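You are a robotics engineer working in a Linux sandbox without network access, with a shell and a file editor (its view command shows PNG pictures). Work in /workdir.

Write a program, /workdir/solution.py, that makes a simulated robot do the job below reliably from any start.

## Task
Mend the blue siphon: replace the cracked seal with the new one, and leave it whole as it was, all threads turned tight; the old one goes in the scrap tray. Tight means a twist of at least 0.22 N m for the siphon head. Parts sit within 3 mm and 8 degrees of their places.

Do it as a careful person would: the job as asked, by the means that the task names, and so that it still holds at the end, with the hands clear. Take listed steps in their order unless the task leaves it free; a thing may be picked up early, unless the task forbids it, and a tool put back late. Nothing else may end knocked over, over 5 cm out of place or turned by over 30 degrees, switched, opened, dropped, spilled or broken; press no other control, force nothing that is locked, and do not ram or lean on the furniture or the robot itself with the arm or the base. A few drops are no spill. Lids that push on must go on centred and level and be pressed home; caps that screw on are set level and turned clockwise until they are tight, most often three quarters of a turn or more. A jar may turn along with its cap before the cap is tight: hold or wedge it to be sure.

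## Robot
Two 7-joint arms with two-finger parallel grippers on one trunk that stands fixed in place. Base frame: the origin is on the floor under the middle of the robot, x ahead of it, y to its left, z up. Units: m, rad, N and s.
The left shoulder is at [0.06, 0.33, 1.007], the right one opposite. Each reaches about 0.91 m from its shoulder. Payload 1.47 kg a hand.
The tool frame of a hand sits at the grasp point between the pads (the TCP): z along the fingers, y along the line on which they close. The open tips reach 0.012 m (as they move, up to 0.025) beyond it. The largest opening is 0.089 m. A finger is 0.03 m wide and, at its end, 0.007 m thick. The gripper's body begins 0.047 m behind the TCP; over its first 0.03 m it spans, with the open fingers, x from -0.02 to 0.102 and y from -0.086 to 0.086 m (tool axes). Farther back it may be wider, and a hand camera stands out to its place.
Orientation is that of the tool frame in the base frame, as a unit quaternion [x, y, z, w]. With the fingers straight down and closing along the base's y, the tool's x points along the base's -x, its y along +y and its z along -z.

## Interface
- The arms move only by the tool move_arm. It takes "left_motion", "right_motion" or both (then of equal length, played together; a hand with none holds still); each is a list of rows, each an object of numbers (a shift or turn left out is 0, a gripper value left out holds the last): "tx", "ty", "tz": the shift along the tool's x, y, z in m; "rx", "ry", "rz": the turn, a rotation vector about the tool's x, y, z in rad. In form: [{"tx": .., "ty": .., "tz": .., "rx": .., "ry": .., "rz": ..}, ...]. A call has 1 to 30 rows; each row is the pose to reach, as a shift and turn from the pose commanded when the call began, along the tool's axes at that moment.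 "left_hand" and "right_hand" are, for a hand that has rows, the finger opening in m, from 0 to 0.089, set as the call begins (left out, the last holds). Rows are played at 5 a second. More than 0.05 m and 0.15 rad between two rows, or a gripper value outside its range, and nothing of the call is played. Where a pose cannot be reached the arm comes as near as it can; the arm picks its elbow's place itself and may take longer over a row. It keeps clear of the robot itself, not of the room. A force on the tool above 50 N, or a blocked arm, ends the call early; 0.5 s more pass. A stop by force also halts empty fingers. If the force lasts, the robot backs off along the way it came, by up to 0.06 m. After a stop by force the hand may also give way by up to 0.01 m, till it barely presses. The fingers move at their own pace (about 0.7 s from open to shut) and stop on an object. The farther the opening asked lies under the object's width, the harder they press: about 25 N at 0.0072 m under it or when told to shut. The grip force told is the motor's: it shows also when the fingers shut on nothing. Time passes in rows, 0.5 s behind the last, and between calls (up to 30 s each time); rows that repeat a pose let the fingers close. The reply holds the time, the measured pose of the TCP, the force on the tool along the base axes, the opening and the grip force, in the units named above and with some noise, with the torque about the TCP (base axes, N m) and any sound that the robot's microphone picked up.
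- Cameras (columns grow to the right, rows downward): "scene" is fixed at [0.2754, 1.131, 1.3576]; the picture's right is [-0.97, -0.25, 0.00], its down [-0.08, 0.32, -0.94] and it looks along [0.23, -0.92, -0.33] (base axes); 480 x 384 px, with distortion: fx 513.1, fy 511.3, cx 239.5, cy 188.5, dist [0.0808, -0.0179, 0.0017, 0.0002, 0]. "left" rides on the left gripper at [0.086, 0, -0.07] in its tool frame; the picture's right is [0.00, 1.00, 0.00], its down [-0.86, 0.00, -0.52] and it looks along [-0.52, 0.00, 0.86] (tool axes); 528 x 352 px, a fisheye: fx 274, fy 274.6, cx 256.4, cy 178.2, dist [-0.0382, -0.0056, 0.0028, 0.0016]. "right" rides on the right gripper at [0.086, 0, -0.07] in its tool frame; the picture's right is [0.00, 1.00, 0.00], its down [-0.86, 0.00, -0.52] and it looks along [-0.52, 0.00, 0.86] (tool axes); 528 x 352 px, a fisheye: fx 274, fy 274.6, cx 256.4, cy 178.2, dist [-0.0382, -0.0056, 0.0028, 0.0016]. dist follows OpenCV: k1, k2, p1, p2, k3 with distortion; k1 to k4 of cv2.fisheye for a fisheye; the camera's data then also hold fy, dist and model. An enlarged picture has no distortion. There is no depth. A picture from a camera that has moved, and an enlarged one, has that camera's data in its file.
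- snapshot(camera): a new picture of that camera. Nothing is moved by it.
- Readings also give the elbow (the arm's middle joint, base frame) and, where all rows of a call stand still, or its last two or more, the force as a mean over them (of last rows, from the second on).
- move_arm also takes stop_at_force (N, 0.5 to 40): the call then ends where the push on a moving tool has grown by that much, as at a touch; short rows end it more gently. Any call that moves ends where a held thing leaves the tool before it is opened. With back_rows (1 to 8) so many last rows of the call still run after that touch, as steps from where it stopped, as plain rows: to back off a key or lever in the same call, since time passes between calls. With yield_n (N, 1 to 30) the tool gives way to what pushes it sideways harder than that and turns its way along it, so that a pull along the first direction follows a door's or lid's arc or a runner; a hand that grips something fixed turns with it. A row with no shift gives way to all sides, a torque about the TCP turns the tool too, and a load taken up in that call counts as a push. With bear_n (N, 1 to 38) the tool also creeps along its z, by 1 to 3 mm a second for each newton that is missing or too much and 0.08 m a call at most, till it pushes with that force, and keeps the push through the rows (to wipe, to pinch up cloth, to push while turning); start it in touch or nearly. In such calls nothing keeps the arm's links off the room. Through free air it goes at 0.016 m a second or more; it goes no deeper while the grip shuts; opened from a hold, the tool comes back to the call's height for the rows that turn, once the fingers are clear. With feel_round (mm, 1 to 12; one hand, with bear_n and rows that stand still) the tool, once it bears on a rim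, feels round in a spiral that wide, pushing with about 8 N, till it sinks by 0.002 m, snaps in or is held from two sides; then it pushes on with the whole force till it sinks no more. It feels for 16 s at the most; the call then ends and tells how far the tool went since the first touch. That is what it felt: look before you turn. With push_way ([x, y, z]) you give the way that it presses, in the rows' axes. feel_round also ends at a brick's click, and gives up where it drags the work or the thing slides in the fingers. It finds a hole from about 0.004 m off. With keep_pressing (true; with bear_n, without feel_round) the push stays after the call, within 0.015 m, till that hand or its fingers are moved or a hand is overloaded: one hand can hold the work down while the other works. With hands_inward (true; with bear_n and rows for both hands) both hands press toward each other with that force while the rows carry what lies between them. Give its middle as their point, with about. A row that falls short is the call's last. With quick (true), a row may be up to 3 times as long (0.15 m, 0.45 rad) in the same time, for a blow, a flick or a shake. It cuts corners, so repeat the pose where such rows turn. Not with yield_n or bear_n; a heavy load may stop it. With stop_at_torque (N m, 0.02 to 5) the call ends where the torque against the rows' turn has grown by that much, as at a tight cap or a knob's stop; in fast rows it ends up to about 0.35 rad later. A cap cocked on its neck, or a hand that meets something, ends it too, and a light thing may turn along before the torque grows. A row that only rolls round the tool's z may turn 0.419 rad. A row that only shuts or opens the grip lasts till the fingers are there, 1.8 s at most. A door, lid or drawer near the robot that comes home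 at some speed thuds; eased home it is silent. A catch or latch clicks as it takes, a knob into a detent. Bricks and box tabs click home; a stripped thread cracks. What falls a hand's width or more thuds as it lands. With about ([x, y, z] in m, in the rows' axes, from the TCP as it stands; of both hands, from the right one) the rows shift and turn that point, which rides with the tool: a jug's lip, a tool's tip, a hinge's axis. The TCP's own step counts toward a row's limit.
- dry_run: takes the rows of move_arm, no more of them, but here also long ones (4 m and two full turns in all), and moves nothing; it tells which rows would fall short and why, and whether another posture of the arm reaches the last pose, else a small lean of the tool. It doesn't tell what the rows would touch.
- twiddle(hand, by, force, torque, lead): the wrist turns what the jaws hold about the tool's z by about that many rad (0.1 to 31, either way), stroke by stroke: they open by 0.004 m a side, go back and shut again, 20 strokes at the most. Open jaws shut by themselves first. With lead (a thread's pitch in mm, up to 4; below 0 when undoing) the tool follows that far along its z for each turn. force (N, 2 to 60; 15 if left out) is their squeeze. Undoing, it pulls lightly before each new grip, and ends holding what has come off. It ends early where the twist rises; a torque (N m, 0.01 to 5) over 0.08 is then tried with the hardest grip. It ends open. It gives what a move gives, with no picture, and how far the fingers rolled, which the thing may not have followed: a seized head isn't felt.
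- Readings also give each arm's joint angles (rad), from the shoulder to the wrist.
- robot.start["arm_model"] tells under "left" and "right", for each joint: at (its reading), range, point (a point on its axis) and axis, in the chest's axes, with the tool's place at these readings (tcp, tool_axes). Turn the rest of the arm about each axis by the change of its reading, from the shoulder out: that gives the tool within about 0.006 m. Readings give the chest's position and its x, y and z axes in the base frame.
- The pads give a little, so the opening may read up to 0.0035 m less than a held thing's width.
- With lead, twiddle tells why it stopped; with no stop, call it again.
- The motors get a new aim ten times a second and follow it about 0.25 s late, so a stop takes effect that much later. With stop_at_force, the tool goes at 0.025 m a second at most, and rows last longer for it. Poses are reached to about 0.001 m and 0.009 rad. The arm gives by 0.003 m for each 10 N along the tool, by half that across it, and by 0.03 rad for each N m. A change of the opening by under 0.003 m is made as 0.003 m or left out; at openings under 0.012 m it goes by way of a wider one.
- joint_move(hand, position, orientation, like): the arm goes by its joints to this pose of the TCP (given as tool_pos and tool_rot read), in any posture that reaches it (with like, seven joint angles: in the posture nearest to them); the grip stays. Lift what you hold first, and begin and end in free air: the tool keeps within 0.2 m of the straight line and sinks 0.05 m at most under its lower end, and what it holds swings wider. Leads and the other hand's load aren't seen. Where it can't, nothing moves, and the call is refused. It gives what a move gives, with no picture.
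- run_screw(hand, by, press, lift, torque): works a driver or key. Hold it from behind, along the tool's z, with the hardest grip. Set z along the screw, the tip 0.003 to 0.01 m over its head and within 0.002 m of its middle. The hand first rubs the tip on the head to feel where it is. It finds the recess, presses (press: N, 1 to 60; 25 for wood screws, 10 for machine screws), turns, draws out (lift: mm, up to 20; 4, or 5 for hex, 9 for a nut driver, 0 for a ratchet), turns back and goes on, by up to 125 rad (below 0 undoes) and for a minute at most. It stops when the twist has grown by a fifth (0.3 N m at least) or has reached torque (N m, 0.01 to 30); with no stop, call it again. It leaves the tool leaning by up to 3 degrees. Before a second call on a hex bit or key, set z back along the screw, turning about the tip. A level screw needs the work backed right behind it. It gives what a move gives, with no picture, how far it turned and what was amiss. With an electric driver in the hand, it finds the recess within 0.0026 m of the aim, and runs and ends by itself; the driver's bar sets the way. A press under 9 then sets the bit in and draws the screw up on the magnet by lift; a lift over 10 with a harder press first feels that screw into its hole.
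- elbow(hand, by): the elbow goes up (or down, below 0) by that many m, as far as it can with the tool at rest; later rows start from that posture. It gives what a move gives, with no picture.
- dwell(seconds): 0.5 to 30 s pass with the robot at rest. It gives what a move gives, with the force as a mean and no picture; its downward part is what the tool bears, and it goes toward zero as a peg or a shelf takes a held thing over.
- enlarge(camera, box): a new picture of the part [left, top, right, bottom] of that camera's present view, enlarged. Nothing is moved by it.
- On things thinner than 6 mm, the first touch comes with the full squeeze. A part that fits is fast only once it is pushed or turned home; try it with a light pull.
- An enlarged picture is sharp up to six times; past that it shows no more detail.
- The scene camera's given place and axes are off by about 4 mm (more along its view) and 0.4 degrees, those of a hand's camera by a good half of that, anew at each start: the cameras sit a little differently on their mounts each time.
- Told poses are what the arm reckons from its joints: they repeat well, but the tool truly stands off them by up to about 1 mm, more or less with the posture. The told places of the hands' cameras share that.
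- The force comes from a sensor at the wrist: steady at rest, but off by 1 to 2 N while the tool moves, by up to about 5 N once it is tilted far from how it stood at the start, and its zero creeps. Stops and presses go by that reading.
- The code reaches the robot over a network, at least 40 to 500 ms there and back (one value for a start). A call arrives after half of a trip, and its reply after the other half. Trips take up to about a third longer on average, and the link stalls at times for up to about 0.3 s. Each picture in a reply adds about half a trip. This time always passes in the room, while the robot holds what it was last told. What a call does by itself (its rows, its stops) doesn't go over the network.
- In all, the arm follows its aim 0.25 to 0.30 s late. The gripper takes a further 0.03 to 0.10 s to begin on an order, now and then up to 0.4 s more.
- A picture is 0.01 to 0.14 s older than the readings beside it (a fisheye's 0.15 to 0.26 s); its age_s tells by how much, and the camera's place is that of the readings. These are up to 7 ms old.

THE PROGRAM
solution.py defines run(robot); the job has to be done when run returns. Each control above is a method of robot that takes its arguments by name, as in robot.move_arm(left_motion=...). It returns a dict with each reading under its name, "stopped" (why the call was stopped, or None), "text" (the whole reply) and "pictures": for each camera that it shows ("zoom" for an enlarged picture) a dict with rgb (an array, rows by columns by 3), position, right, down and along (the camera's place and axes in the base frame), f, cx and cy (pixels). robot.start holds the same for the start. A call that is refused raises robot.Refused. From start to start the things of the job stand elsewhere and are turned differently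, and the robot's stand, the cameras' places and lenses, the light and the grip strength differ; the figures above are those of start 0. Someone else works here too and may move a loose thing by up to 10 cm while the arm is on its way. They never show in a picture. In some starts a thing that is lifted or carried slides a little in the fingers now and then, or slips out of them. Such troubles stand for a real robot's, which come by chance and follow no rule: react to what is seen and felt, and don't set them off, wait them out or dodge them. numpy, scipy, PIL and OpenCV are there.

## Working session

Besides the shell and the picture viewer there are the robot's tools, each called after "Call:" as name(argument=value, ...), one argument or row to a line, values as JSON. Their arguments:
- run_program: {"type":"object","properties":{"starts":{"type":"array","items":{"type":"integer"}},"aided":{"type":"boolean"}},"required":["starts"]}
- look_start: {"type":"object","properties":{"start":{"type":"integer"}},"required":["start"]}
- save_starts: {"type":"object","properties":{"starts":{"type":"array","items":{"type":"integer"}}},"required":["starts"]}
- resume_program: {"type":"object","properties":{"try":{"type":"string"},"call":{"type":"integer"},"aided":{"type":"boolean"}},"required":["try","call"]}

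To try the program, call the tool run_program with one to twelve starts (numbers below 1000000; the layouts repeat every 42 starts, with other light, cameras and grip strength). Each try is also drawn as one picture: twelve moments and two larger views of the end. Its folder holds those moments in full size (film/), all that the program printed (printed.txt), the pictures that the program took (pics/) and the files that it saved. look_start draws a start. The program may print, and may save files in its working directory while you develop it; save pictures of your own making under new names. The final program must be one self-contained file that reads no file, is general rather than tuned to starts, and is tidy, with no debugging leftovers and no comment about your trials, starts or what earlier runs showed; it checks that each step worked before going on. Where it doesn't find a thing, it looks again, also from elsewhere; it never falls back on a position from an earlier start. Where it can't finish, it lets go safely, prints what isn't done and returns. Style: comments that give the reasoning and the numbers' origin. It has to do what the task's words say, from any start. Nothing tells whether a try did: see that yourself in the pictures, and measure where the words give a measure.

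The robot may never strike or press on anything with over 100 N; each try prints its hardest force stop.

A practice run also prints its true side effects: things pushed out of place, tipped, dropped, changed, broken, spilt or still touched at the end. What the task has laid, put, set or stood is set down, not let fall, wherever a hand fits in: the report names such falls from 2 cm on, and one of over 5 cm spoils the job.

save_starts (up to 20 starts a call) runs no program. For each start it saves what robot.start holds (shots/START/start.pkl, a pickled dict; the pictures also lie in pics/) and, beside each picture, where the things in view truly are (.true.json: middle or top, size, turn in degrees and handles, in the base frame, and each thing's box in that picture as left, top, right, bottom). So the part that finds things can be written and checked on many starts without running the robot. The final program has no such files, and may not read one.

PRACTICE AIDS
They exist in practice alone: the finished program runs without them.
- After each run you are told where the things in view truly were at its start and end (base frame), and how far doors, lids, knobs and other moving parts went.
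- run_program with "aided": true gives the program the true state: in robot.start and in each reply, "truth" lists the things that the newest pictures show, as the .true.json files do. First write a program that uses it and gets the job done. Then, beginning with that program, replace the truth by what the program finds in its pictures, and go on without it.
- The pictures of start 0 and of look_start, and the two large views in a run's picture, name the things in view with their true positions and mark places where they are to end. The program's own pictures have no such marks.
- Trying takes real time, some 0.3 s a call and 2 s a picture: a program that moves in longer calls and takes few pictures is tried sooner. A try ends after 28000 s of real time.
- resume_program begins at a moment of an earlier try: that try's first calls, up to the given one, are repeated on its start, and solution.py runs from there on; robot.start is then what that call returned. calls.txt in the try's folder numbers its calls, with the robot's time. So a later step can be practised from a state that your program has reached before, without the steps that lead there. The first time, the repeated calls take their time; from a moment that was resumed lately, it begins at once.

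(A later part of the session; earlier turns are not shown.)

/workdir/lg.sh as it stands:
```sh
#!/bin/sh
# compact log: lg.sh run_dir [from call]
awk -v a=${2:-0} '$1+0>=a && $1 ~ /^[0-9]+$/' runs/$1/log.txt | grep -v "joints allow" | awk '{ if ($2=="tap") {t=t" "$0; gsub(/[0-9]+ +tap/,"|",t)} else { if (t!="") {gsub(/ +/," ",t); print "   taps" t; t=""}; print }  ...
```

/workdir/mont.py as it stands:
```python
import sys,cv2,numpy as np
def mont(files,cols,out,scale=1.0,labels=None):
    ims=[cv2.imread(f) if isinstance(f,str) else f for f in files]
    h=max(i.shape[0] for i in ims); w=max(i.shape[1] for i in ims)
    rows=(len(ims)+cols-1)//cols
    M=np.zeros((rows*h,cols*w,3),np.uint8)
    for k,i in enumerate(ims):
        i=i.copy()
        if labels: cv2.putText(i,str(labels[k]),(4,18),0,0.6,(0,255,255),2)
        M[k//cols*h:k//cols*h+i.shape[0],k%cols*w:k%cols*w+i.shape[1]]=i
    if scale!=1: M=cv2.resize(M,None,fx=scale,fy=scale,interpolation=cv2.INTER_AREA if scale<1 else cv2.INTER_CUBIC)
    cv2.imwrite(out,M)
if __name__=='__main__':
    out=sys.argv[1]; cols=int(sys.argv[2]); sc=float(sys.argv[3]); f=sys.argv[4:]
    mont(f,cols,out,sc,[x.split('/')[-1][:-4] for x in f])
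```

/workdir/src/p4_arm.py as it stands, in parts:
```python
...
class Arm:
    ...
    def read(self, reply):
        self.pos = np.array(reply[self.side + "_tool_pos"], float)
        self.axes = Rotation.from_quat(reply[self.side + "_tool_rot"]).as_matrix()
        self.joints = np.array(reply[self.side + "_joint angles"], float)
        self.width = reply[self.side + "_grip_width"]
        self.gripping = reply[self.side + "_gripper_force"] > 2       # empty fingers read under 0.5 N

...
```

```bash
cd /workdir; ./lg.sh 057_start58 150 260 | head -90; echo; grep -n '!' runs/057_start57/log.txt | cut -c1-300 | head
```

```text
151 look l valve yaw 216 [ 375.4 -112.3 751.8] q [0.95] dg [-0.5 0.1 -0.7] err [-0.6 -0.3 -0.2] -85.00 0
151 move valve table -> None
151 choose_hand cracked seal tray -> ('left', 211, 0)
155 look l cracked seal yaw 211 [419. 42.6 920.3] q [0.89] dg [-0.5 0.3 0.3] err [-0. 0.6 0.3] -60.00 0
163 take left cracked seal -> True
167 look l scrap tray yaw 211 [574.9 52.4 754. ] y 18.2 lean 0 q [0.56] dg [-1.1 4.4 0. ] err [-0.1 0.4 0. ] -72.00 0
172 lower left -> -0.40
177 look l scrap tray yaw 212 [575.2 52.4 754. ] y 18.1 lean 0 q [0.56] dg [ 0.3 -0. 0. ] err [0.2 0.4 0. ] -72.00 0
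180 look l cracked seal yaw 212 [575.2 53. 752.8] q [0.97] dg [-0. 0.5 -0.2] err [-0.8 1. -0.2] -60.00 0
180 move cracked seal tray -> None
180 choose_hand new seal flask -> ('left', 210, 0)
184 look l new seal yaw 210 [552.9 -85.2 752. ] q [1.0] dg [ 0.9 2.8 -1. ] err [-0.1 -0.2 -1. ] -91.00 0
192 take left new seal -> True
196 look l flask yaw 211 [419.4 42.2 829. ] q [1.0] dg [ 0.5 -0.3 0. ] err [-0.6 0.2 0. ] -60.00 0
201 lower left -> 0.30
 taps | [ 0.4 -0.3] 0.28
206 look l new seal yaw 212 [419.3 42.1 920.4] q [0.47] dg [-0.5 0.3 0.4] err [-0.7 0.1 0.4] -89.00 0
206 move new seal flask -> None
206 choose_hand valve flask -> ('left', 216, 0)
210 look l valve yaw 216 [ 375.5 -112.4 751.9] q [0.94] dg [-0. -0.1 -0.6] err [-0.5 -0.4 -0.1] -85.00 0
218 take left valve -> True
222 look l new seal yaw 211 [419.5 42.2 920. ] q [1.0] dg [ 0.2 0.2 -0. ] err [-0.5 0.2 -0. ] -89.00 0
226 lower left -> 0.60
 taps | [ 0.4 -0.4] 0.57
231 look l valve yaw 211 [419.6 42. 935.5] q [0.0] dg [-0.2 0.1 0. ] err [-0.4 0. -0.5] -90.00 0
231 move valve flask -> None
236 look l head yaw 238 [460.3 163.3 773. ] y 28.1 lean 0 q [0.58] dg [-0.2 -0.7 -2. ] err [-0.7 -0.7 -2. ] 28.00 0
241 take left head -> False
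241 set_head_on -> False
246 look l head yaw 238 [460.2 163.5 772.5] y 27.9 lean 0 q [0.59] dg [-0.3 -0.2 -2.5] err [-0.8 -0.5 -2.5] 28.00 0
251 take left head -> False
251 set_head_on -> False
256 look l head yaw 238 [460.3 163.4 772.7] y 28.1 lean 0 q [0.59] dg [-0.2 -0.6 -2.3] err [-0.7 -0.6 -2.3] 28.00 0
261 take left head -> False
261 set_head_on -> False
266 look l head yaw 238 [460.3 163.4 772.9] y 28.1 lean 0 q [0.61] dg [-0.3 -0.4 -2.1] err [-0.7 -0.6 -2.1] 28.00 0
271 take left head -> False
271 set_head_on -> False
276 look l head yaw 238 [460.2 163.3 773. ] y 28.1 lean 0 q [0.59] dg [-0.3 -0.5 -2. ] err [-0.8 -0.7 -2. ] 28.00 0
281 take left head -> False
281 set_head_on -> False
286 look l head yaw 238 [460.1 163.2 772.9] y 28.1 lean 0 q [0.6] dg [-0.3 -0.5 -2.1] err [-0.9 -0.8 -2.1] 28.00 0
291 take left head -> False
291 set_head_on -> False
296 look l head yaw 238 [460.3 163.5 772.6] y 28.0 lean 0 q [0.6] dg [-0. -0.2 -2.4] err [-0.7 -0.5 -2.4] 28.00 0
301 take left head -> False
301 set_head_on -> False
306 look l head yaw 238 [460.2 163.5 773.2] y 28.1 lean 0 q [0.6] dg [-0.4 -0.4 -1.8] err [-0.8 -0.5 -1.8] 28.00 0
311 take left head -> False
311 set_head_on -> False
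316 look l head yaw 238 [460.3 163.2 772.2] y 27.9 lean 0 q [0.23] dg [-0.2 -0.6 -2.8] err [-0.7 -0.8 -2.8] 28.00 0
321 take left head -> False
321 set_head_on -> False
326 look l head yaw 238 [460.3 163.4 772.8] y 28.0 lean 0 q [0.25] dg [-0.3 -0.4 -2.2] err [-0.7 -0.6 -2.2] 28.00 0
331 take left head -> False
331 set_head_on -> False
336 look l head yaw 238 [460.2 163.3 772.9] y 28.0 lean 0 q [0.59] dg [-0.4 -0.4 -2.1] err [-0.8 -0.7 -2.1] 28.00 0
341 take left head -> False
341 set_head_on -> False
346 look l head yaw 238 [460.3 163.5 773.5] y 28.1 lean 0 q [0.59] dg [-0.1 -0.2 -1.5] err [-0.7 -0.5 -1.5] 28.00 0
351 take left head -> False
351 set_head_on -> False
356 look l head yaw 238 [460.1 163.5 772.9] y 28.0 lean 0 q [0.62] dg [-0.4 -0.3 -2.1] err [-0.9 -0.5 -2.1] 28.00 0
361 take left head -> False
361 set_head_on -> False
366 look l head yaw 238 [460. 163.5 772.8] y 28.0 lean 0 q [0.34] dg [-0.3 -0.4 -2.2] err [-1. -0.5 -2.2] 28.00 0
371 take left head -> False
371 set_head_on -> False
376 look l head yaw 238 [460.3 163.4 773.1] y 28.1 lean 0 q [0.58] dg [ 0. -0.5 -1.9] err [-0.7 -0.6 -1.9] 28.00 0
381 take left head -> False
381 set_head_on -> False
386 look l head yaw 238 [460.1 163.5 773.3] y 28.1 lean 0 q [0.28] dg [-0.4 -0.2 -1.7] err [-0.9 -0.5 -1.7] 28.00 0
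391 take left head -> False
391 set_head_on -> False
396 look l head yaw 238 [460.1 163.5 772.9] y 28.0 lean 0 q [0.56] dg [-0.2 -0.4 -2.1] err [-0.9 -0.5 -2.1] 28.00 0
401 take left head -> False
401 set_head_on -> False
406 look l head yaw 238 [460.1 163.5 772.8] y 28.0 lean 0 q [0.57] dg [-0.2 -0.3 -2.2] err [-0.9 -0.5 -2.2] 28.00 0
411 take left head -> False
411 set_head_on -> False
416 look l head yaw 238 [460.1 163.6 773.4] y 28.1 lean 0 q [0.58] dg [-0.3 -0.4 -1.6] err [-0.9 -0.4 -1.6] 28.00 0
421 take left head -> False
421 set_head_on -> False
421 Traceback (most recent call last):
421 calls 421

53:262   ! right  [('the right tool went since the first touch', [-0.0024, -0.0016, -0.0045])]
54:274   ! right stopped in row 3 (right hand): it sank and bears again, or is held from two sides; the commanded pose is now the measured one [('the right tool went since the first touch', [0.0006, -0.0017, -0.0059])]
55:278   ! right  [('the right tool went since the first touch', [0.0004, -0.0021, -0.0048])]
56:282   ! right  [('the right tool went since the first touch', [0.0012, 0.0045, 0.0005])]
57:433   ! right stopped in row 1 (right hand): the force on the tool passed its limit at 50 N (the readings are from after the stop); the commanded pose is now the measured one [('stops so far', '1, the hardest at 50 N')]
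58:434   ! right  [('stops so far', '1, the hardest at 50 N')]
59:435   ! right  [('stops so far', '1, the hardest at 50 N')]
60:436   ! right stopped in row 6 (right hand): the force on the tool changed by as much as was asked; the commanded pose now lies on the row's line, as far along as the tool got [('stops so far', '1, the hardest at 50 N')]
61:437   ! right  [('stops so far', '1, the hardest at 50 N')]
62:438   ! right  [('stops so far', '1, the hardest at 50 N')]
```

```bash
cd /workdir; cat runs/0[345]*/log.txt 2>/dev/null | awk '$2=="slip"{print $3,$4}' | python3 -c "
import sys,numpy as np
a=np.array([list(map(float,l.split())) for l in sys.stdin]); print(len(a)); print(np.percentile(a[:,0],[0,1,5,50])); print(np.percentile(np.abs(a[:,1]),[50,90,99,100]))"
grep -h " slip " runs/0[345]*/log.txt | awk '($4>3||$4<-3)' | head -30; grep -H " slip " runs/0[345]*/log.txt | awk '($4>6||$4<-6)' | head -30; ls runs/057_start58/pics | sed -n 1,200p | tr '\n' ' '; sed -n '/^23[2-9] /p;/^24[0-1] /p' runs/057_start58/moves.txt | cut -c1-200
```

```text
308
[0.34   0.3607 0.45   0.58  ]
[ 0.52    1.16    2.5935 12.54  ]
310 slip 0.52 8.57
271 slip 0.63 -5.29
321 slip 0.46 12.54
runs/034_start49/log.txt:310 slip 0.52 8.57
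runs/043_start54/log.txt:321 slip 0.46 12.54
000_left.json 000_left.png 000_right.json 000_right.png 000_scene.json 000_scene.png 007_zoom.json 007_zoom.png 013_zoom.json 013_zoom.png 018_zoom.json 018_zoom.png 022_zoom.json 022_zoom.png 028_zoom.json 028_zoom.png 035_zoom.json 035_zoom.png 050_zoom.json 050_zoom.png 066_zoom.json 066_zoom.png 081_zoom.json 081_zoom.png 096_zoom.json 096_zoom.png 111_zoom.json 111_zoom.png 125_zoom.json 125_zoom.png 158_zoom.json 158_zoom.png 164_zoom.json 164_zoom.png 167_zoom.json 167_zoom.png 184_zoom.json 184_zoom.png 188_zoom.json 188_zoom.png 191_zoom.json 191_zoom.png 201_zoom.json 201_zoom.png 212_zoom.json 212_zoom.png 215_zoom.json 215_zoom.png 219_zoom.json 219_zoom.png 223_zoom.json 223_zoom.png 232_zoom.json 232_zoom.png 243_zoom.json 243_zoom.png 247_zoom.json 247_zoom.png 251_zoom.json 251_zoom.png 260_zoom.json 260_zoom.png 270_zoom.json 270_zoom.png 275_zoom.json 275_zoom.png 280_zoom.json 280_zoom.png 286_zoom.json 286_zoom.png 291_zoom.json 291_zoom.png 296_zoom.json 296_zoom.png 301_zoom.json 301_zoom.png 306_zoom.json 306_zoom.png 312_zoom.json 312_zoom.png 317_zoom.json 317_zoom.png 322_zoom.json 322_zoom.png 327_zoom.json 327_zoom.png 332_zoom.json 332_zoom.png 338_zoom.json 338_zoom.png 343_zoom.json 343_zoom.png 348_zoom.json 348_zoom.png 353_zoom.json 353_zoom.png 358_zoom.json 358_zoom.png 364_zoom.json 364_zoom.png 369_zoom.json 369_zoom.png 374_zoom.json 374_zoom.png 379_zoom.json 379_zoom.png 385_zoom.json 385_zoom.png 390_zoom.json 390_zoom.png 395_zoom.json 395_zoom.png 400_zoom.json 400_zoom.png 405_zoom.json 405_zoom.png 410_zoom.json 410_zoom.png 416_zoom.json 416_zoom.png 421_zoom.json 421_zoom.png 426_zoom.json 426_zoom.png 431_zoom.json 431_zoom.png 436_zoom.json 436_zoom.png 442_zoom.json 442_zoom.png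 447_zoom.json 447_zoom.png 452_zoom.json 452_zoom.png 457_zoom.json 457_zoom.png 462_zoom.json 462_zoom.png 467_zoom.json 467_zoom.png 232 t384.3 l n4 [0.3733, 0.0135, 1.006] yaw -148.6 tilt -0.1 F[-1.1, -0.6, -0.3] T[0.09, -0.16, 0.0] w0.076 0.0 q[0.552, -0.106, 0.229, 2.044, 0.028, 1.203, 1.316] el[0.07, 0.3101, 1.3039]  []
233 t385.8 l n4 [0.4314, 0.1181, 0.9668] yaw -121.4 tilt -0.3 F[-0.9, -0.4, -0.2] T[0.06, -0.14, -0.01] w0.076 0.1 q[0.401, -0.134, 0.11, 2.187, 0.023, 1.091, 1.52] el[0.069, 0.3201, 1.3039]  []
234 t387.2 l n3 [0.431, 0.1169, 0.8574] yaw -121.8 tilt -0.1 F[-0.8, -1.1, 0.1] T[0.16, -0.12, -0.01] w0.0764 0.1 q[0.396, 0.026, 0.124, 2.353, -0.002, 0.766, 1.538] el[0.1128, 0.301, 1.2988]  []
237 t389.9 l n1 [0.4314, 0.1171, 0.8618] yaw -121.7 tilt -0.2 F[-1.1, -0.5, -0.2] T[0.08, -0.18, 0.0] w0.076 0.0 q[0.396, 0.017, 0.124, 2.349, 0.0, 0.778, 1.536] el[0.1097, 0.3019, 1.2988]  []
238 t391.3 l n4 [0.4606, 0.1637, 0.8631] yaw -151.9 tilt 0.0 F[-0.9, -0.6, -0.4] T[0.09, -0.14, 0.0] w0.076 0.0 q[0.323, 0.031, 0.072, 2.328, -0.003, 0.784, 0.887] el[0.1171, 0.3069, 1.2981]  []
239 t392.1 l n1 [0.4603, 0.1637, 0.8424] yaw -152.2 tilt 0.1 F[-0.8, -0.6, -0.1] T[0.09, -0.13, 0.01] w0.076 0.0 q[0.323, 0.072, 0.072, 2.349, -0.009, 0.721, 0.887] el[0.1279, 0.3029, 1.2959]  []
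```

```bash
cd /workdir; P=runs/057_start58/pics; python3 mont.py my/m58.png 3 0.8 $P/275_zoom.png $P/280_zoom.png $P/286_zoom.png $P/291_zoom.png $P/270_zoom.png $P/260_zoom.png; cat runs/057_start58/calls.txt | sed -n 272,284p | cut -c1-200
```

```text
272 422.8 s move_arm
273 424.2 s move_arm
274 425.0 s move_arm
275 426.3 s dwell
276 426.4 s enlarge
277 427.7 s move_arm
278 429.1 s move_arm
279 429.9 s move_arm
280 431.2 s dwell
281 431.3 s enlarge
282 432.1 s move_arm
283 433.6 s move_arm
284 434.4 s move_arm
```

View /workdir/my/m58.png

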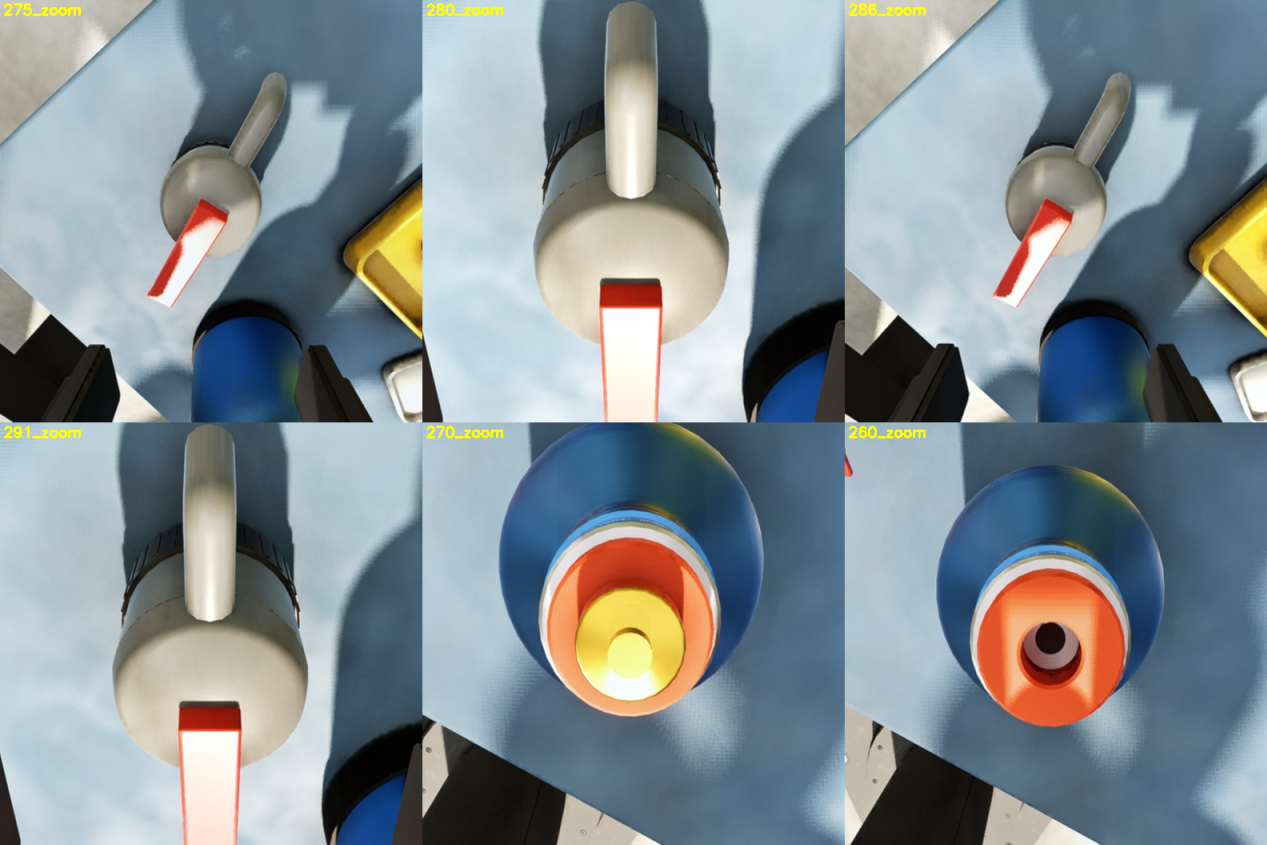

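```bash
cd /workdir; cat > t23.py <<'E'
import re,glob,sys,numpy as np
for pat,fn in (('runs/056_start*','log.txt'),('runs/057_start*','exp.txt')):
  for d in sorted(glob.glob(pat)):
    try: L=open(d+'/'+fn).read().splitlines()
    except: continue
    rows=[]
    for l in L:
        m=re.findall(r'(-?\d+),(-?\d+),(-?\d+) y(-?\d+) t(-?\d+)',l)
        if len(m)<4: continue
        tag=re.search(r'\d+ ([a-z][a-z0-9-]+) ',l).group(1)
        rows.append((tag,np.array(m,int),l))
    if not rows: print(d,'none'); continue
    ev=[]
    for (t0,a,_),(t,b,l) in zip(rows,rows[1:]):
        df=b[0]-a[0]; dh=b[3]-a[3]
        w=lambda x:(x+180)%360-180
        if np.abs(df[:3]).max()>=2 or abs(w(df[3]))>=2 or abs(w(dh[3]))>=2 or abs(df[4])>=2:
            ev.append(f"{l.split()[0:3]}{t} f{df.tolist()} hy{w(dh[3])}")
    rel=[int((r[1][3][3]-r[1][0][3]+180)%360-180) for r in rows]
    print(d,len(rows),'rel',rel[0],min(rel),max(rel),'ht',max(r[1][3][4] for r in rows),'events',len(ev))
    for e in ev[:6]: print('    ',e)
E
python3 t23.py
```

```text
runs/056_start53 271 rel 13 13 28 ht 1 events 1
     ['45', 'feel', '[-0.5']feel f[0, 0, 0, 0, 0] hy2
runs/056_start54 275 rel 34 25 34 ht 3 events 39
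     ['9', 'feel', '[-0.']feel f[1, -1, 0, 2, 1] hy2
     ['9', 'release', '[']release f[0, 0, 0, 0, 0] hy-2
     ['10', 'top', '[-0.5']top f[-3, 0, 0, -1, 0] hy0
     ['18', 'release', '[-0.5']release f[0, 0, 0, 0, 0] hy-2
     ['19', 'top', '[-1.5']top f[-2, -1, 0, 0, 0] hy0
     ['19', 'edge-in', '[-1.1']edge-in f[1, 2, 0, 0, 0] hy1
runs/056_start55 263 rel 21 15 21 ht 2 events 21
     ['2', 'feel', '[-1.2']feel f[0, -1, -1, 0, -1] hy-2
     ['2', 'release', '[0.4']release f[0, 0, 0, 0, 0] hy3
     ['7', 'feel', '[-1.1']feel f[1, 2, 1, 0, 2] hy-1
     ['24', 'feel', '[']feel f[0, 0, 0, 0, 0] hy-2
     ['53', 'feel', '[-0.2']feel f[0, 2, 1, 2, 1] hy-1
     ['55', 'top', '[-1.4']top f[-1, 2, 2, 0, 0] hy0
runs/056_start56 none
runs/056_start57 275 rel 33 23 33 ht 2 events 27
     ['9', 'feel', '[']feel f[2, 0, 0, 1, 0] hy1
     ['9', 'release', '[-0.3']release f[-1, 0, 0, -1, 0] hy-2
     ['10', 'edge-in', '[-0.1']edge-in f[1, 1, 0, 0, 0] hy2
     ['18', 'release', '[-0.9']release f[0, 0, 0, -1, 0] hy-2
     ['19', 'top', '[-1.5']top f[-3, -1, 0, 0, 0] hy0
     ['20', 'top', '[-0.1']top f[1, -1, 4, 0, 0] hy0
runs/056_start58 266 rel 66 66 78 ht 1 events 3
     ['9', 'feel', '[-0.5']feel f[0, 0, 0, 0, 0] hy3
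     ['10', 'feel', '[']feel f[0, 0, 0, 0, 0] hy2
     ['13', 'release', '[']release f[-1, 0, 0, 0, 0] hy2
runs/056_start59 266 rel 19 7 19 ht 2 events 3
     ['40', 'feel', '[']feel f[1, 1, 1, 0, 1] hy3
     ['42', 'feel', '[-1.5']feel f[0, 0, 0, 0, 0] hy-4
     ['57', 'feel', '[']feel f[2, 0, 1, 0, 1] hy2
runs/056_start60 273 rel 34 34 42 ht 1 events 1
     ['33', 'feel', '[']feel f[0, 0, 0, 0, 0] hy2
runs/056_start61 none
runs/056_start62 269 rel 33 33 45 ht 1 events 3
     ['30', 'feel', '[-0.3']feel f[0, -1, 0, 0, 0] hy3
     ['34', 'feel', '[-0.2']feel f[0, 0, 0, 1, 0] hy2
     ['35', 'top', '[-1.2']top f[-2, -2, 0, -1, 0] hy0
runs/056_start63 263 rel 34 34 49 ht 1 events 2
     ['19', 'feel', '[']feel f[0, 0, 0, -1, 0] hy2
     ['46', 'feel', '[-0.7']feel f[0, 0, 0, 0, 0] hy2
runs/056_start64 262 rel 34 34 49 ht 1 events 3
     ['28', 'feel', '[']feel f[0, 0, 0, 0, 0] hy2
     ['31', 'release', '[']release f[0, 0, 0, 0, 0] hy2
     ['35', 'feel', '[-0.7']feel f[0, 0, 0, 0, 0] hy2
runs/057_start53 226 rel -6 -7 -4 ht 7 events 0
runs/057_start54 15 rel -8 -9 -8 ht 0 events 0
runs/057_start55 226 rel 0 0 7 ht 4 events 2
     ['320', '16', 'feel']feel f[-1, 2, 1, 1, 1] hy1
     ['322', '17', 'top']top f[-3, 1, 0, 0, 0] hy0
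runs/057_start56 105 rel -6 -7 -2 ht 2 events 2
     ['266', '0', 'feel']feel f[2, 1, 1, 0, 1] hy0
     ['KICK', '366', '24']capture f[0, 0, 0, 0, 0] hy2
runs/057_start57 226 rel -7 -8 -4 ht 9 events 3
     ['264', '1', 'top']top f[-2, -1, 0, 0, 0] hy-1
     ['280', '5', 'top']top f[-2, 0, 0, 0, 0] hy0
     ['282', '5', 'feel']feel f[2, 3, 1, 0, 1] hy0
runs/057_start59 226 rel -6 -6 -1 ht 1 events 0
runs/057_start60 226 rel -6 -12 -6 ht 2 events 38
     ['431', '42', 'top']top f[1, 0, 4, 0, 0] hy0
     ['433', '42', 'capture']capture f[0, 0, -3, 0, 0] hy0
     ['434', '42', 'release']release f[0, -1, 2, 0, 0] hy0
     ['435', '43', 'top']top f[0, -1, 3, 0, 1] hy0
     ['437', '43', 'capture']capture f[0, 1, -4, 0, 0] hy0
     ['438', '43', 'release']release f[0, -1, 3, 0, 0] hy0
runs/057_start61 226 rel -6 -8 -6 ht 1 events 0
runs/057_start62 226 rel -7 -7 6 ht 1 events 4
     ['464', '4', 'edge-in']edge-in f[0, 0, 0, 0, 0] hy4
     ['509', '15', 'feel']feel f[0, 0, 0, 0, 0] hy3
     ['553', '25', 'feel']feel f[0, 0, 0, 0, 0] hy2
     ['555', '26', 'top']top f[-2, -1, 0, 0, 0] hy0
runs/057_start63 226 rel -5 -7 -5 ht 5 events 1
     ['301', '4', 'feel']feel f[0, 2, 1, 0, 1] hy-1
runs/057_start64 226 rel -6 -25 -5 ht 7 events 49
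     ['313', '8', 'feel']feel f[0, 0, 0, 0, 0] hy-2
     ['415', '33', 'top']top f[0, -1, 3, 0, 0] hy0
     ['417', '33', 'capture']capture f[-1, 1, -3, 0, 0] hy0
     ['418', '33', 'release']release f[0, -1, 3, 0, 0] hy0
     ['419', '34', 'top']top f[1, -1, 2, 0, 1] hy0
     ['421', '34', 'capture']capture f[-1, 1, -4, 0, -1] hy0
```

```bash
cd /workdir; cat > t24.py <<'E'
import re,glob,sys,numpy as np
for pat,fn in (('runs/056_start*','log.txt'),('runs/057_start*','exp.txt')):
  for d in sorted(glob.glob(pat)):
    try: L=open(d+'/'+fn).read().splitlines()
    except: continue
    rows=[]
    for l in L:
        m=re.findall(r'(-?\d+),(-?\d+),(-?\d+) y(-?\d+) t(-?\d+)',l)
        if len(m)<4: continue
        if 'nudge' in l: break
        rows.append(np.array(m,int))
    if not rows: print(d,'none',L[:1]); continue
    a=np.array(rows)
    s=a[:,1]-a[:,0]; v=a[:,2]-a[:,1]
    k=len(a)//6
    f=lambda x:' '.join('%.1f'%x[i*k:(i+1)*k].mean() for i in range(6))
    print(d[5:],len(a),'seal-flask yaw',f(s[:,3]),'| x',f(s[:,0]),'| y',f(s[:,1]),'| valve-seal yaw',f(v[:,3]))
E
python3 t24.py; sed -n '/^46[2-5] /p' runs/057_start62/moves.txt | cut -c1-150; grep -n " 46[2-5] " runs/057_start62/exp.txt | cut -c1-220; sed -n '/^36[4-6] /p' runs/057_start56/moves.txt | cut -c1-150
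```

```text
056_start53 271 seal-flask yaw 0.2 0.0 0.1 0.7 0.0 0.0 | x 0.0 0.1 0.1 0.0 0.0 0.3 | y -0.3 -0.1 0.0 -0.1 -0.2 0.1 | valve-seal yaw -0.1 0.0 0.0 0.0 0.0 0.0
056_start54 275 seal-flask yaw 0.0 -0.0 0.0 0.0 0.0 0.0 | x 0.5 0.3 -0.2 0.2 0.5 0.0 | y -0.2 -0.0 1.9 2.1 0.0 0.0 | valve-seal yaw 0.0 0.0 -0.0 0.0 0.0 0.0
056_start55 263 seal-flask yaw 0.0 0.0 0.0 0.0 0.2 0.1 | x 0.6 0.9 0.5 0.9 1.0 0.6 | y 1.3 0.4 0.2 0.1 0.0 0.4 | valve-seal yaw 0.1 0.0 0.0 0.0 0.0 -0.1
runs/056_start56 none [' 0 top [ 0.7 -0.1  8.7] F[0.4, -0.4, -0.9] H[-0.3, -1.0, -0.2] 550,139,829 y-69 t0 | 550,139,920 y-69 t0 | - | 552,138,956 y-37 t0  ']
056_start57 275 seal-flask yaw -0.1 0.0 0.0 0.0 0.0 0.0 | x 0.7 -0.2 -0.9 -0.4 0.0 -0.7 | y -0.0 -0.1 0.9 0.3 0.0 0.0 | valve-seal yaw -0.3 -0.0 -0.4 -0.1 0.0 -0.3
056_start58 266 seal-flask yaw -0.0 0.0 0.0 0.0 0.1 0.3 | x 0.2 0.4 0.2 -0.3 -0.3 -0.3 | y 0.2 -0.5 -0.1 -0.4 -0.3 -0.2 | valve-seal yaw 0.0 0.0 0.0 0.0 0.1 0.6
056_start59 266 seal-flask yaw 0.0 0.0 0.0 0.0 0.0 0.0 | x 0.0 0.0 -0.1 0.1 0.2 0.3 | y 0.0 -0.0 -0.1 0.5 0.0 0.0 | valve-seal yaw 0.0 0.0 0.0 0.0 0.0 0.0
056_start60 273 seal-flask yaw 0.0 0.1 0.0 0.0 0.0 -0.2 | x 0.3 -0.3 -0.1 0.1 0.0 0.0 | y 0.0 0.0 -0.0 -0.6 -0.5 -0.9 | valve-seal yaw 1.0 0.2 0.3 0.3 0.2 0.6
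runs/056_start61 none [' 0 top [-0.4 -0.6  8.7] F[-0.1, -0.2, -0.8] H[2.8, -1.0, 1.5] 482,99,829 y-66 t0 | 482,99,920 y-66 t0 | - | 481,99,955 y-40 t0  ']
056_start62 269 seal-flask yaw -0.1 0.0 -0.4 -0.2 -1.0 -0.9 | x 0.1 0.0 0.0 0.2 0.3 -0.0 | y -0.5 -0.5 -0.2 -0.1 0.2 -0.2 | valve-seal yaw 0.0 0.0 0.0 -0.1 0.0 -0.1
056_start63 263 seal-flask yaw 0.0 0.0 0.2 0.0 0.0 0.0 | x -0.4 -0.4 -0.9 -0.0 -0.1 0.5 | y 0.0 0.0 0.0 0.0 0.7 0.5 | valve-seal yaw 0.0 -0.1 0.0 0.0 0.0 0.0
056_start64 262 seal-flask yaw 0.0 0.0 0.0 0.0 0.0 0.5 | x -0.0 0.0 0.0 0.1 0.0 0.2 | y 0.0 0.0 0.1 0.3 0.1 0.2 | valve-seal yaw 0.0 0.0 0.0 -0.0 0.0 -0.3
057_start53 83 seal-flask yaw -20.0 -20.0 -20.0 -20.0 -20.0 -20.0 | x -1.0 -0.9 -1.0 -1.0 -1.0 -1.0 | y 0.6 -1.1 -0.5 -1.0 -1.0 -1.0 | valve-seal yaw 56.0 57.0 56.8 56.0 56.0 56.0
057_start54 15 seal-flask yaw 31.0 31.0 31.0 31.0 31.0 30.0 | x -1.0 -1.0 -1.0 -0.5 -0.5 0.0 | y 0.0 0.0 0.0 0.0 0.0 0.0 | valve-seal yaw -30.0 -30.0 -30.0 -30.0 -30.0 -30.0
057_start55 83 seal-flask yaw 0.0 -3.2 -7.0 -7.0 -7.0 -7.0 | x 0.0 0.6 0.0 0.0 0.2 0.4 | y -0.8 0.2 0.2 0.0 0.3 1.0 | valve-seal yaw 11.0 13.8 17.0 17.0 17.7 17.5
057_start56 83 seal-flask yaw -1.0 -1.0 -1.0 -1.6 -4.0 -4.5 | x 1.2 0.6 0.8 1.0 1.0 1.0 | y 0.6 0.3 0.0 0.0 0.0 0.0 | valve-seal yaw 0.0 0.0 0.0 0.0 0.0 0.0
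057_start57 83 seal-flask yaw 10.0 10.0 10.0 10.0 10.0 10.0 | x -0.5 0.2 0.3 0.1 -0.2 0.0 | y 0.1 0.4 1.6 1.1 1.0 1.0 | valve-seal yaw -10.0 -10.2 -10.0 -10.0 -10.0 -10.0
057_start59 83 seal-flask yaw -27.0 -27.7 -27.2 -27.0 -27.0 -27.0 | x -0.2 0.0 0.0 0.2 0.6 0.5 | y 1.0 0.7 1.0 1.0 1.0 1.0 | valve-seal yaw 19.9 19.8 20.0 20.0 20.0 20.0
057_start60 83 seal-flask yaw -5.0 -5.0 -5.0 -5.0 -5.0 -5.0 | x -0.9 -1.0 0.0 0.0 0.0 -0.5 | y 0.0 0.0 0.0 0.0 0.0 0.0 | valve-seal yaw 5.0 5.0 5.0 5.0 5.0 5.0
057_start61 83 seal-flask yaw -22.4 -22.8 -22.2 -22.4 -22.4 -22.3 | x 0.4 0.9 1.0 0.3 1.0 0.9 | y 0.0 0.0 0.0 0.0 0.0 0.0 | valve-seal yaw 20.0 20.0 20.0 20.0 20.0 20.0
057_start62 83 seal-flask yaw 39.0 38.6 38.4 39.0 39.0 39.0 | x 0.0 0.2 0.7 1.0 0.4 0.0 | y 0.0 0.0 0.0 -0.5 -0.6 -0.1 | valve-seal yaw -56.0 -56.0 -56.4 -56.5 -56.0 -56.0
057_start63 83 seal-flask yaw 8.0 8.0 8.9 9.0 10.2 11.0 | x -1.1 -0.6 0.9 0.6 0.0 0.0 | y 0.2 0.8 2.5 1.5 0.2 0.1 | valve-seal yaw -5.6 -6.0 -6.0 -6.0 -6.5 -6.8
057_start64 83 seal-flask yaw -67.0 -67.0 -67.0 -67.0 -67.0 -67.0 | x -0.4 0.0 0.5 -0.1 -0.6 0.2 | y 0.0 -0.5 -0.8 -0.7 -0.6 -0.5 | valve-seal yaw 63.0 63.0 63.0 63.4 63.4 63.0
462 t804.6 r n4 [0.4511, -0.0292, 0.9589] yaw -127.7 tilt -0.2 F[0.2, 0.5, -1.1] T[-0.07, 0.02, 0.01] w0.0488 18.1 q[0.223, 0.098, 0.449, 1.958, -0.04
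463 t805.6 r n2 [0.4503, -0.0294, 0.965] yaw -127.6 tilt -0.3 F[0.3, 0.5, -1.0] T[-0.08, 0.04, 0.0] w0.0488 18.1 q[0.223, 0.091, 0.449, 1.95, -0.045, 
464 t807.5 r n6 [0.4498, -0.0287, 0.9584] yaw -127.1 tilt -0.3 F[0.2, 0.3, -1.0] T[-0.06, 0.03, 0.01] w0.0488 17.6 q[0.225, 0.098, 0.45, 1.962, -0.049
465 t809.3 r n7 [0.4505, -0.0287, 0.9566] yaw -127.1 tilt -0.3 F[0.9, 0.2, 0.5] T[-0.04, 0.01, 0.0] w0.0488 17.3 q[0.223, 0.099, 0.449, 1.963, -0.049,
19: 462 3 release [1.  0.  3.4] F[0.2, 0.5, -1.1] H[-0.2, -1.1, 1.0] 451,-29,829 y-120 t0 | 451,-29,920 y-81 t0 | 451,-30,935 y-137 t0 | 451,-29,951 y-127 t0  
20: 463 4 top [ 0.2 -0.2  9.5] F[0.3, 0.5, -1.0] H[-0.1, -0.9, 0.8] 451,-29,829 y-120 t0 | 451,-29,920 y-81 t0 | 451,-30,936 y-137 t0 | 450,-29,956 y-127 t0  
21: 464 4 edge-in [-0.3  0.5  2.9] F[0.2, 0.3, -1.0] H[-0.7, -0.5, 1.8] 451,-29,829 y-120 t0 | 451,-29,920 y-81 t0 | 451,-30,936 y-137 t0 | 449,-29,949 y-123 t0  
22: 465 4 capture [0.4 0.5 1.1] F[0.9, 0.2, 0.5] H[0.4, -1.0, 0.9] 451,-29,829 y-119 t0 | 451,-29,920 y-81 t0 | 451,-30,936 y-137 t0 | 450,-29,947 y-123 t0 S 
364 t612.9 l n2 [0.5524, 0.136, 0.9648] yaw -75.5 tilt -0.0 F[0.9, -0.9, -0.7] T[0.14, 0.15, 0.02] w0.0488 15.4 q[1.443, 0.513, -1.288, 1.778, 0.52, 1
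365 t614.7 l n6 [0.5519, 0.1353, 0.959] yaw -75.5 tilt -0.0 F[0.6, -0.6, -0.9] T[0.1, 0.1, 0.02] w0.0488 15.9 q[1.443, 0.517, -1.283, 1.792, 0.525, 1.
366 t616.3 l n7 [0.5518, 0.1359, 0.9555] yaw -75.5 tilt -0.0 F[0.2, -0.2, 0.1] T[0.11, 0.22, 0.07] w0.0488 15.7 q[1.442, 0.52, -1.279, 1.798, 0.529, 1
```

```bash
cd /workdir; ls runs/057_start64 runs/057_start64/film; ls runs/057_start64/pics | tail -8; tail -3 runs/057_start64/exp.txt | cut -c1-250; tail -3 runs/057_start64/calls.txt
```

```text
runs/057_start64:
calls.txt
exp.txt
film
film.png
log.txt
looks.json
moves.txt
pics
printed.txt
solution.py
state_0.pkl
state_115.pkl
state_138.pkl
state_180.pkl
state_206.pkl
state_243.pkl

runs/057_start64/film:
00_0s.png
01_37s.png
02_86s.png
03_125s.png
04_181s.png
05_253s.png
06_389s.png
07_516s.png
08_639s.png
09_748s.png
10_954s.png
11_1110s.png
303_zoom.json
303_zoom.png
308_zoom.json
308_zoom.png
315_zoom.json
315_zoom.png
318_scene.json
318_scene.png
 502 53 edge-in [-0.   0.1  5. ] F[2.8, -1.5, 1.2] H[-1.1, 1.2, 0.5] 513,-18,830 y-46 t2 | 511,-16,921 y-113 t2 | 511,-14,937 y-49 t2 | 511,-15,948 y-65 t2 S 
 503 53 capture [-0.1  0.2  5. ] F[2.6, -0.9, 0.8] H[-0.7, 0.8, 0.7] 513,-18,830 y-46 t2 | 511,-15,921 y-113 t2 | 511,-14,937 y-49 t2 | 510,-15,948 y-65 t2 S 
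 504 53 release [-0.8 -0.4  0. ] F[3.4, 0.0, -4.0] H[-2.4, 0.4, 0.4] 512,-18,830 y-46 t2 | 510,-16,921 y-114 t2 | 510,-15,937 y-50 t2 | 510,-15,948 y-65 t2  
502 1106.8 s move_arm
503 1108.4 s move_arm
504 1109.8 s move_arm
```

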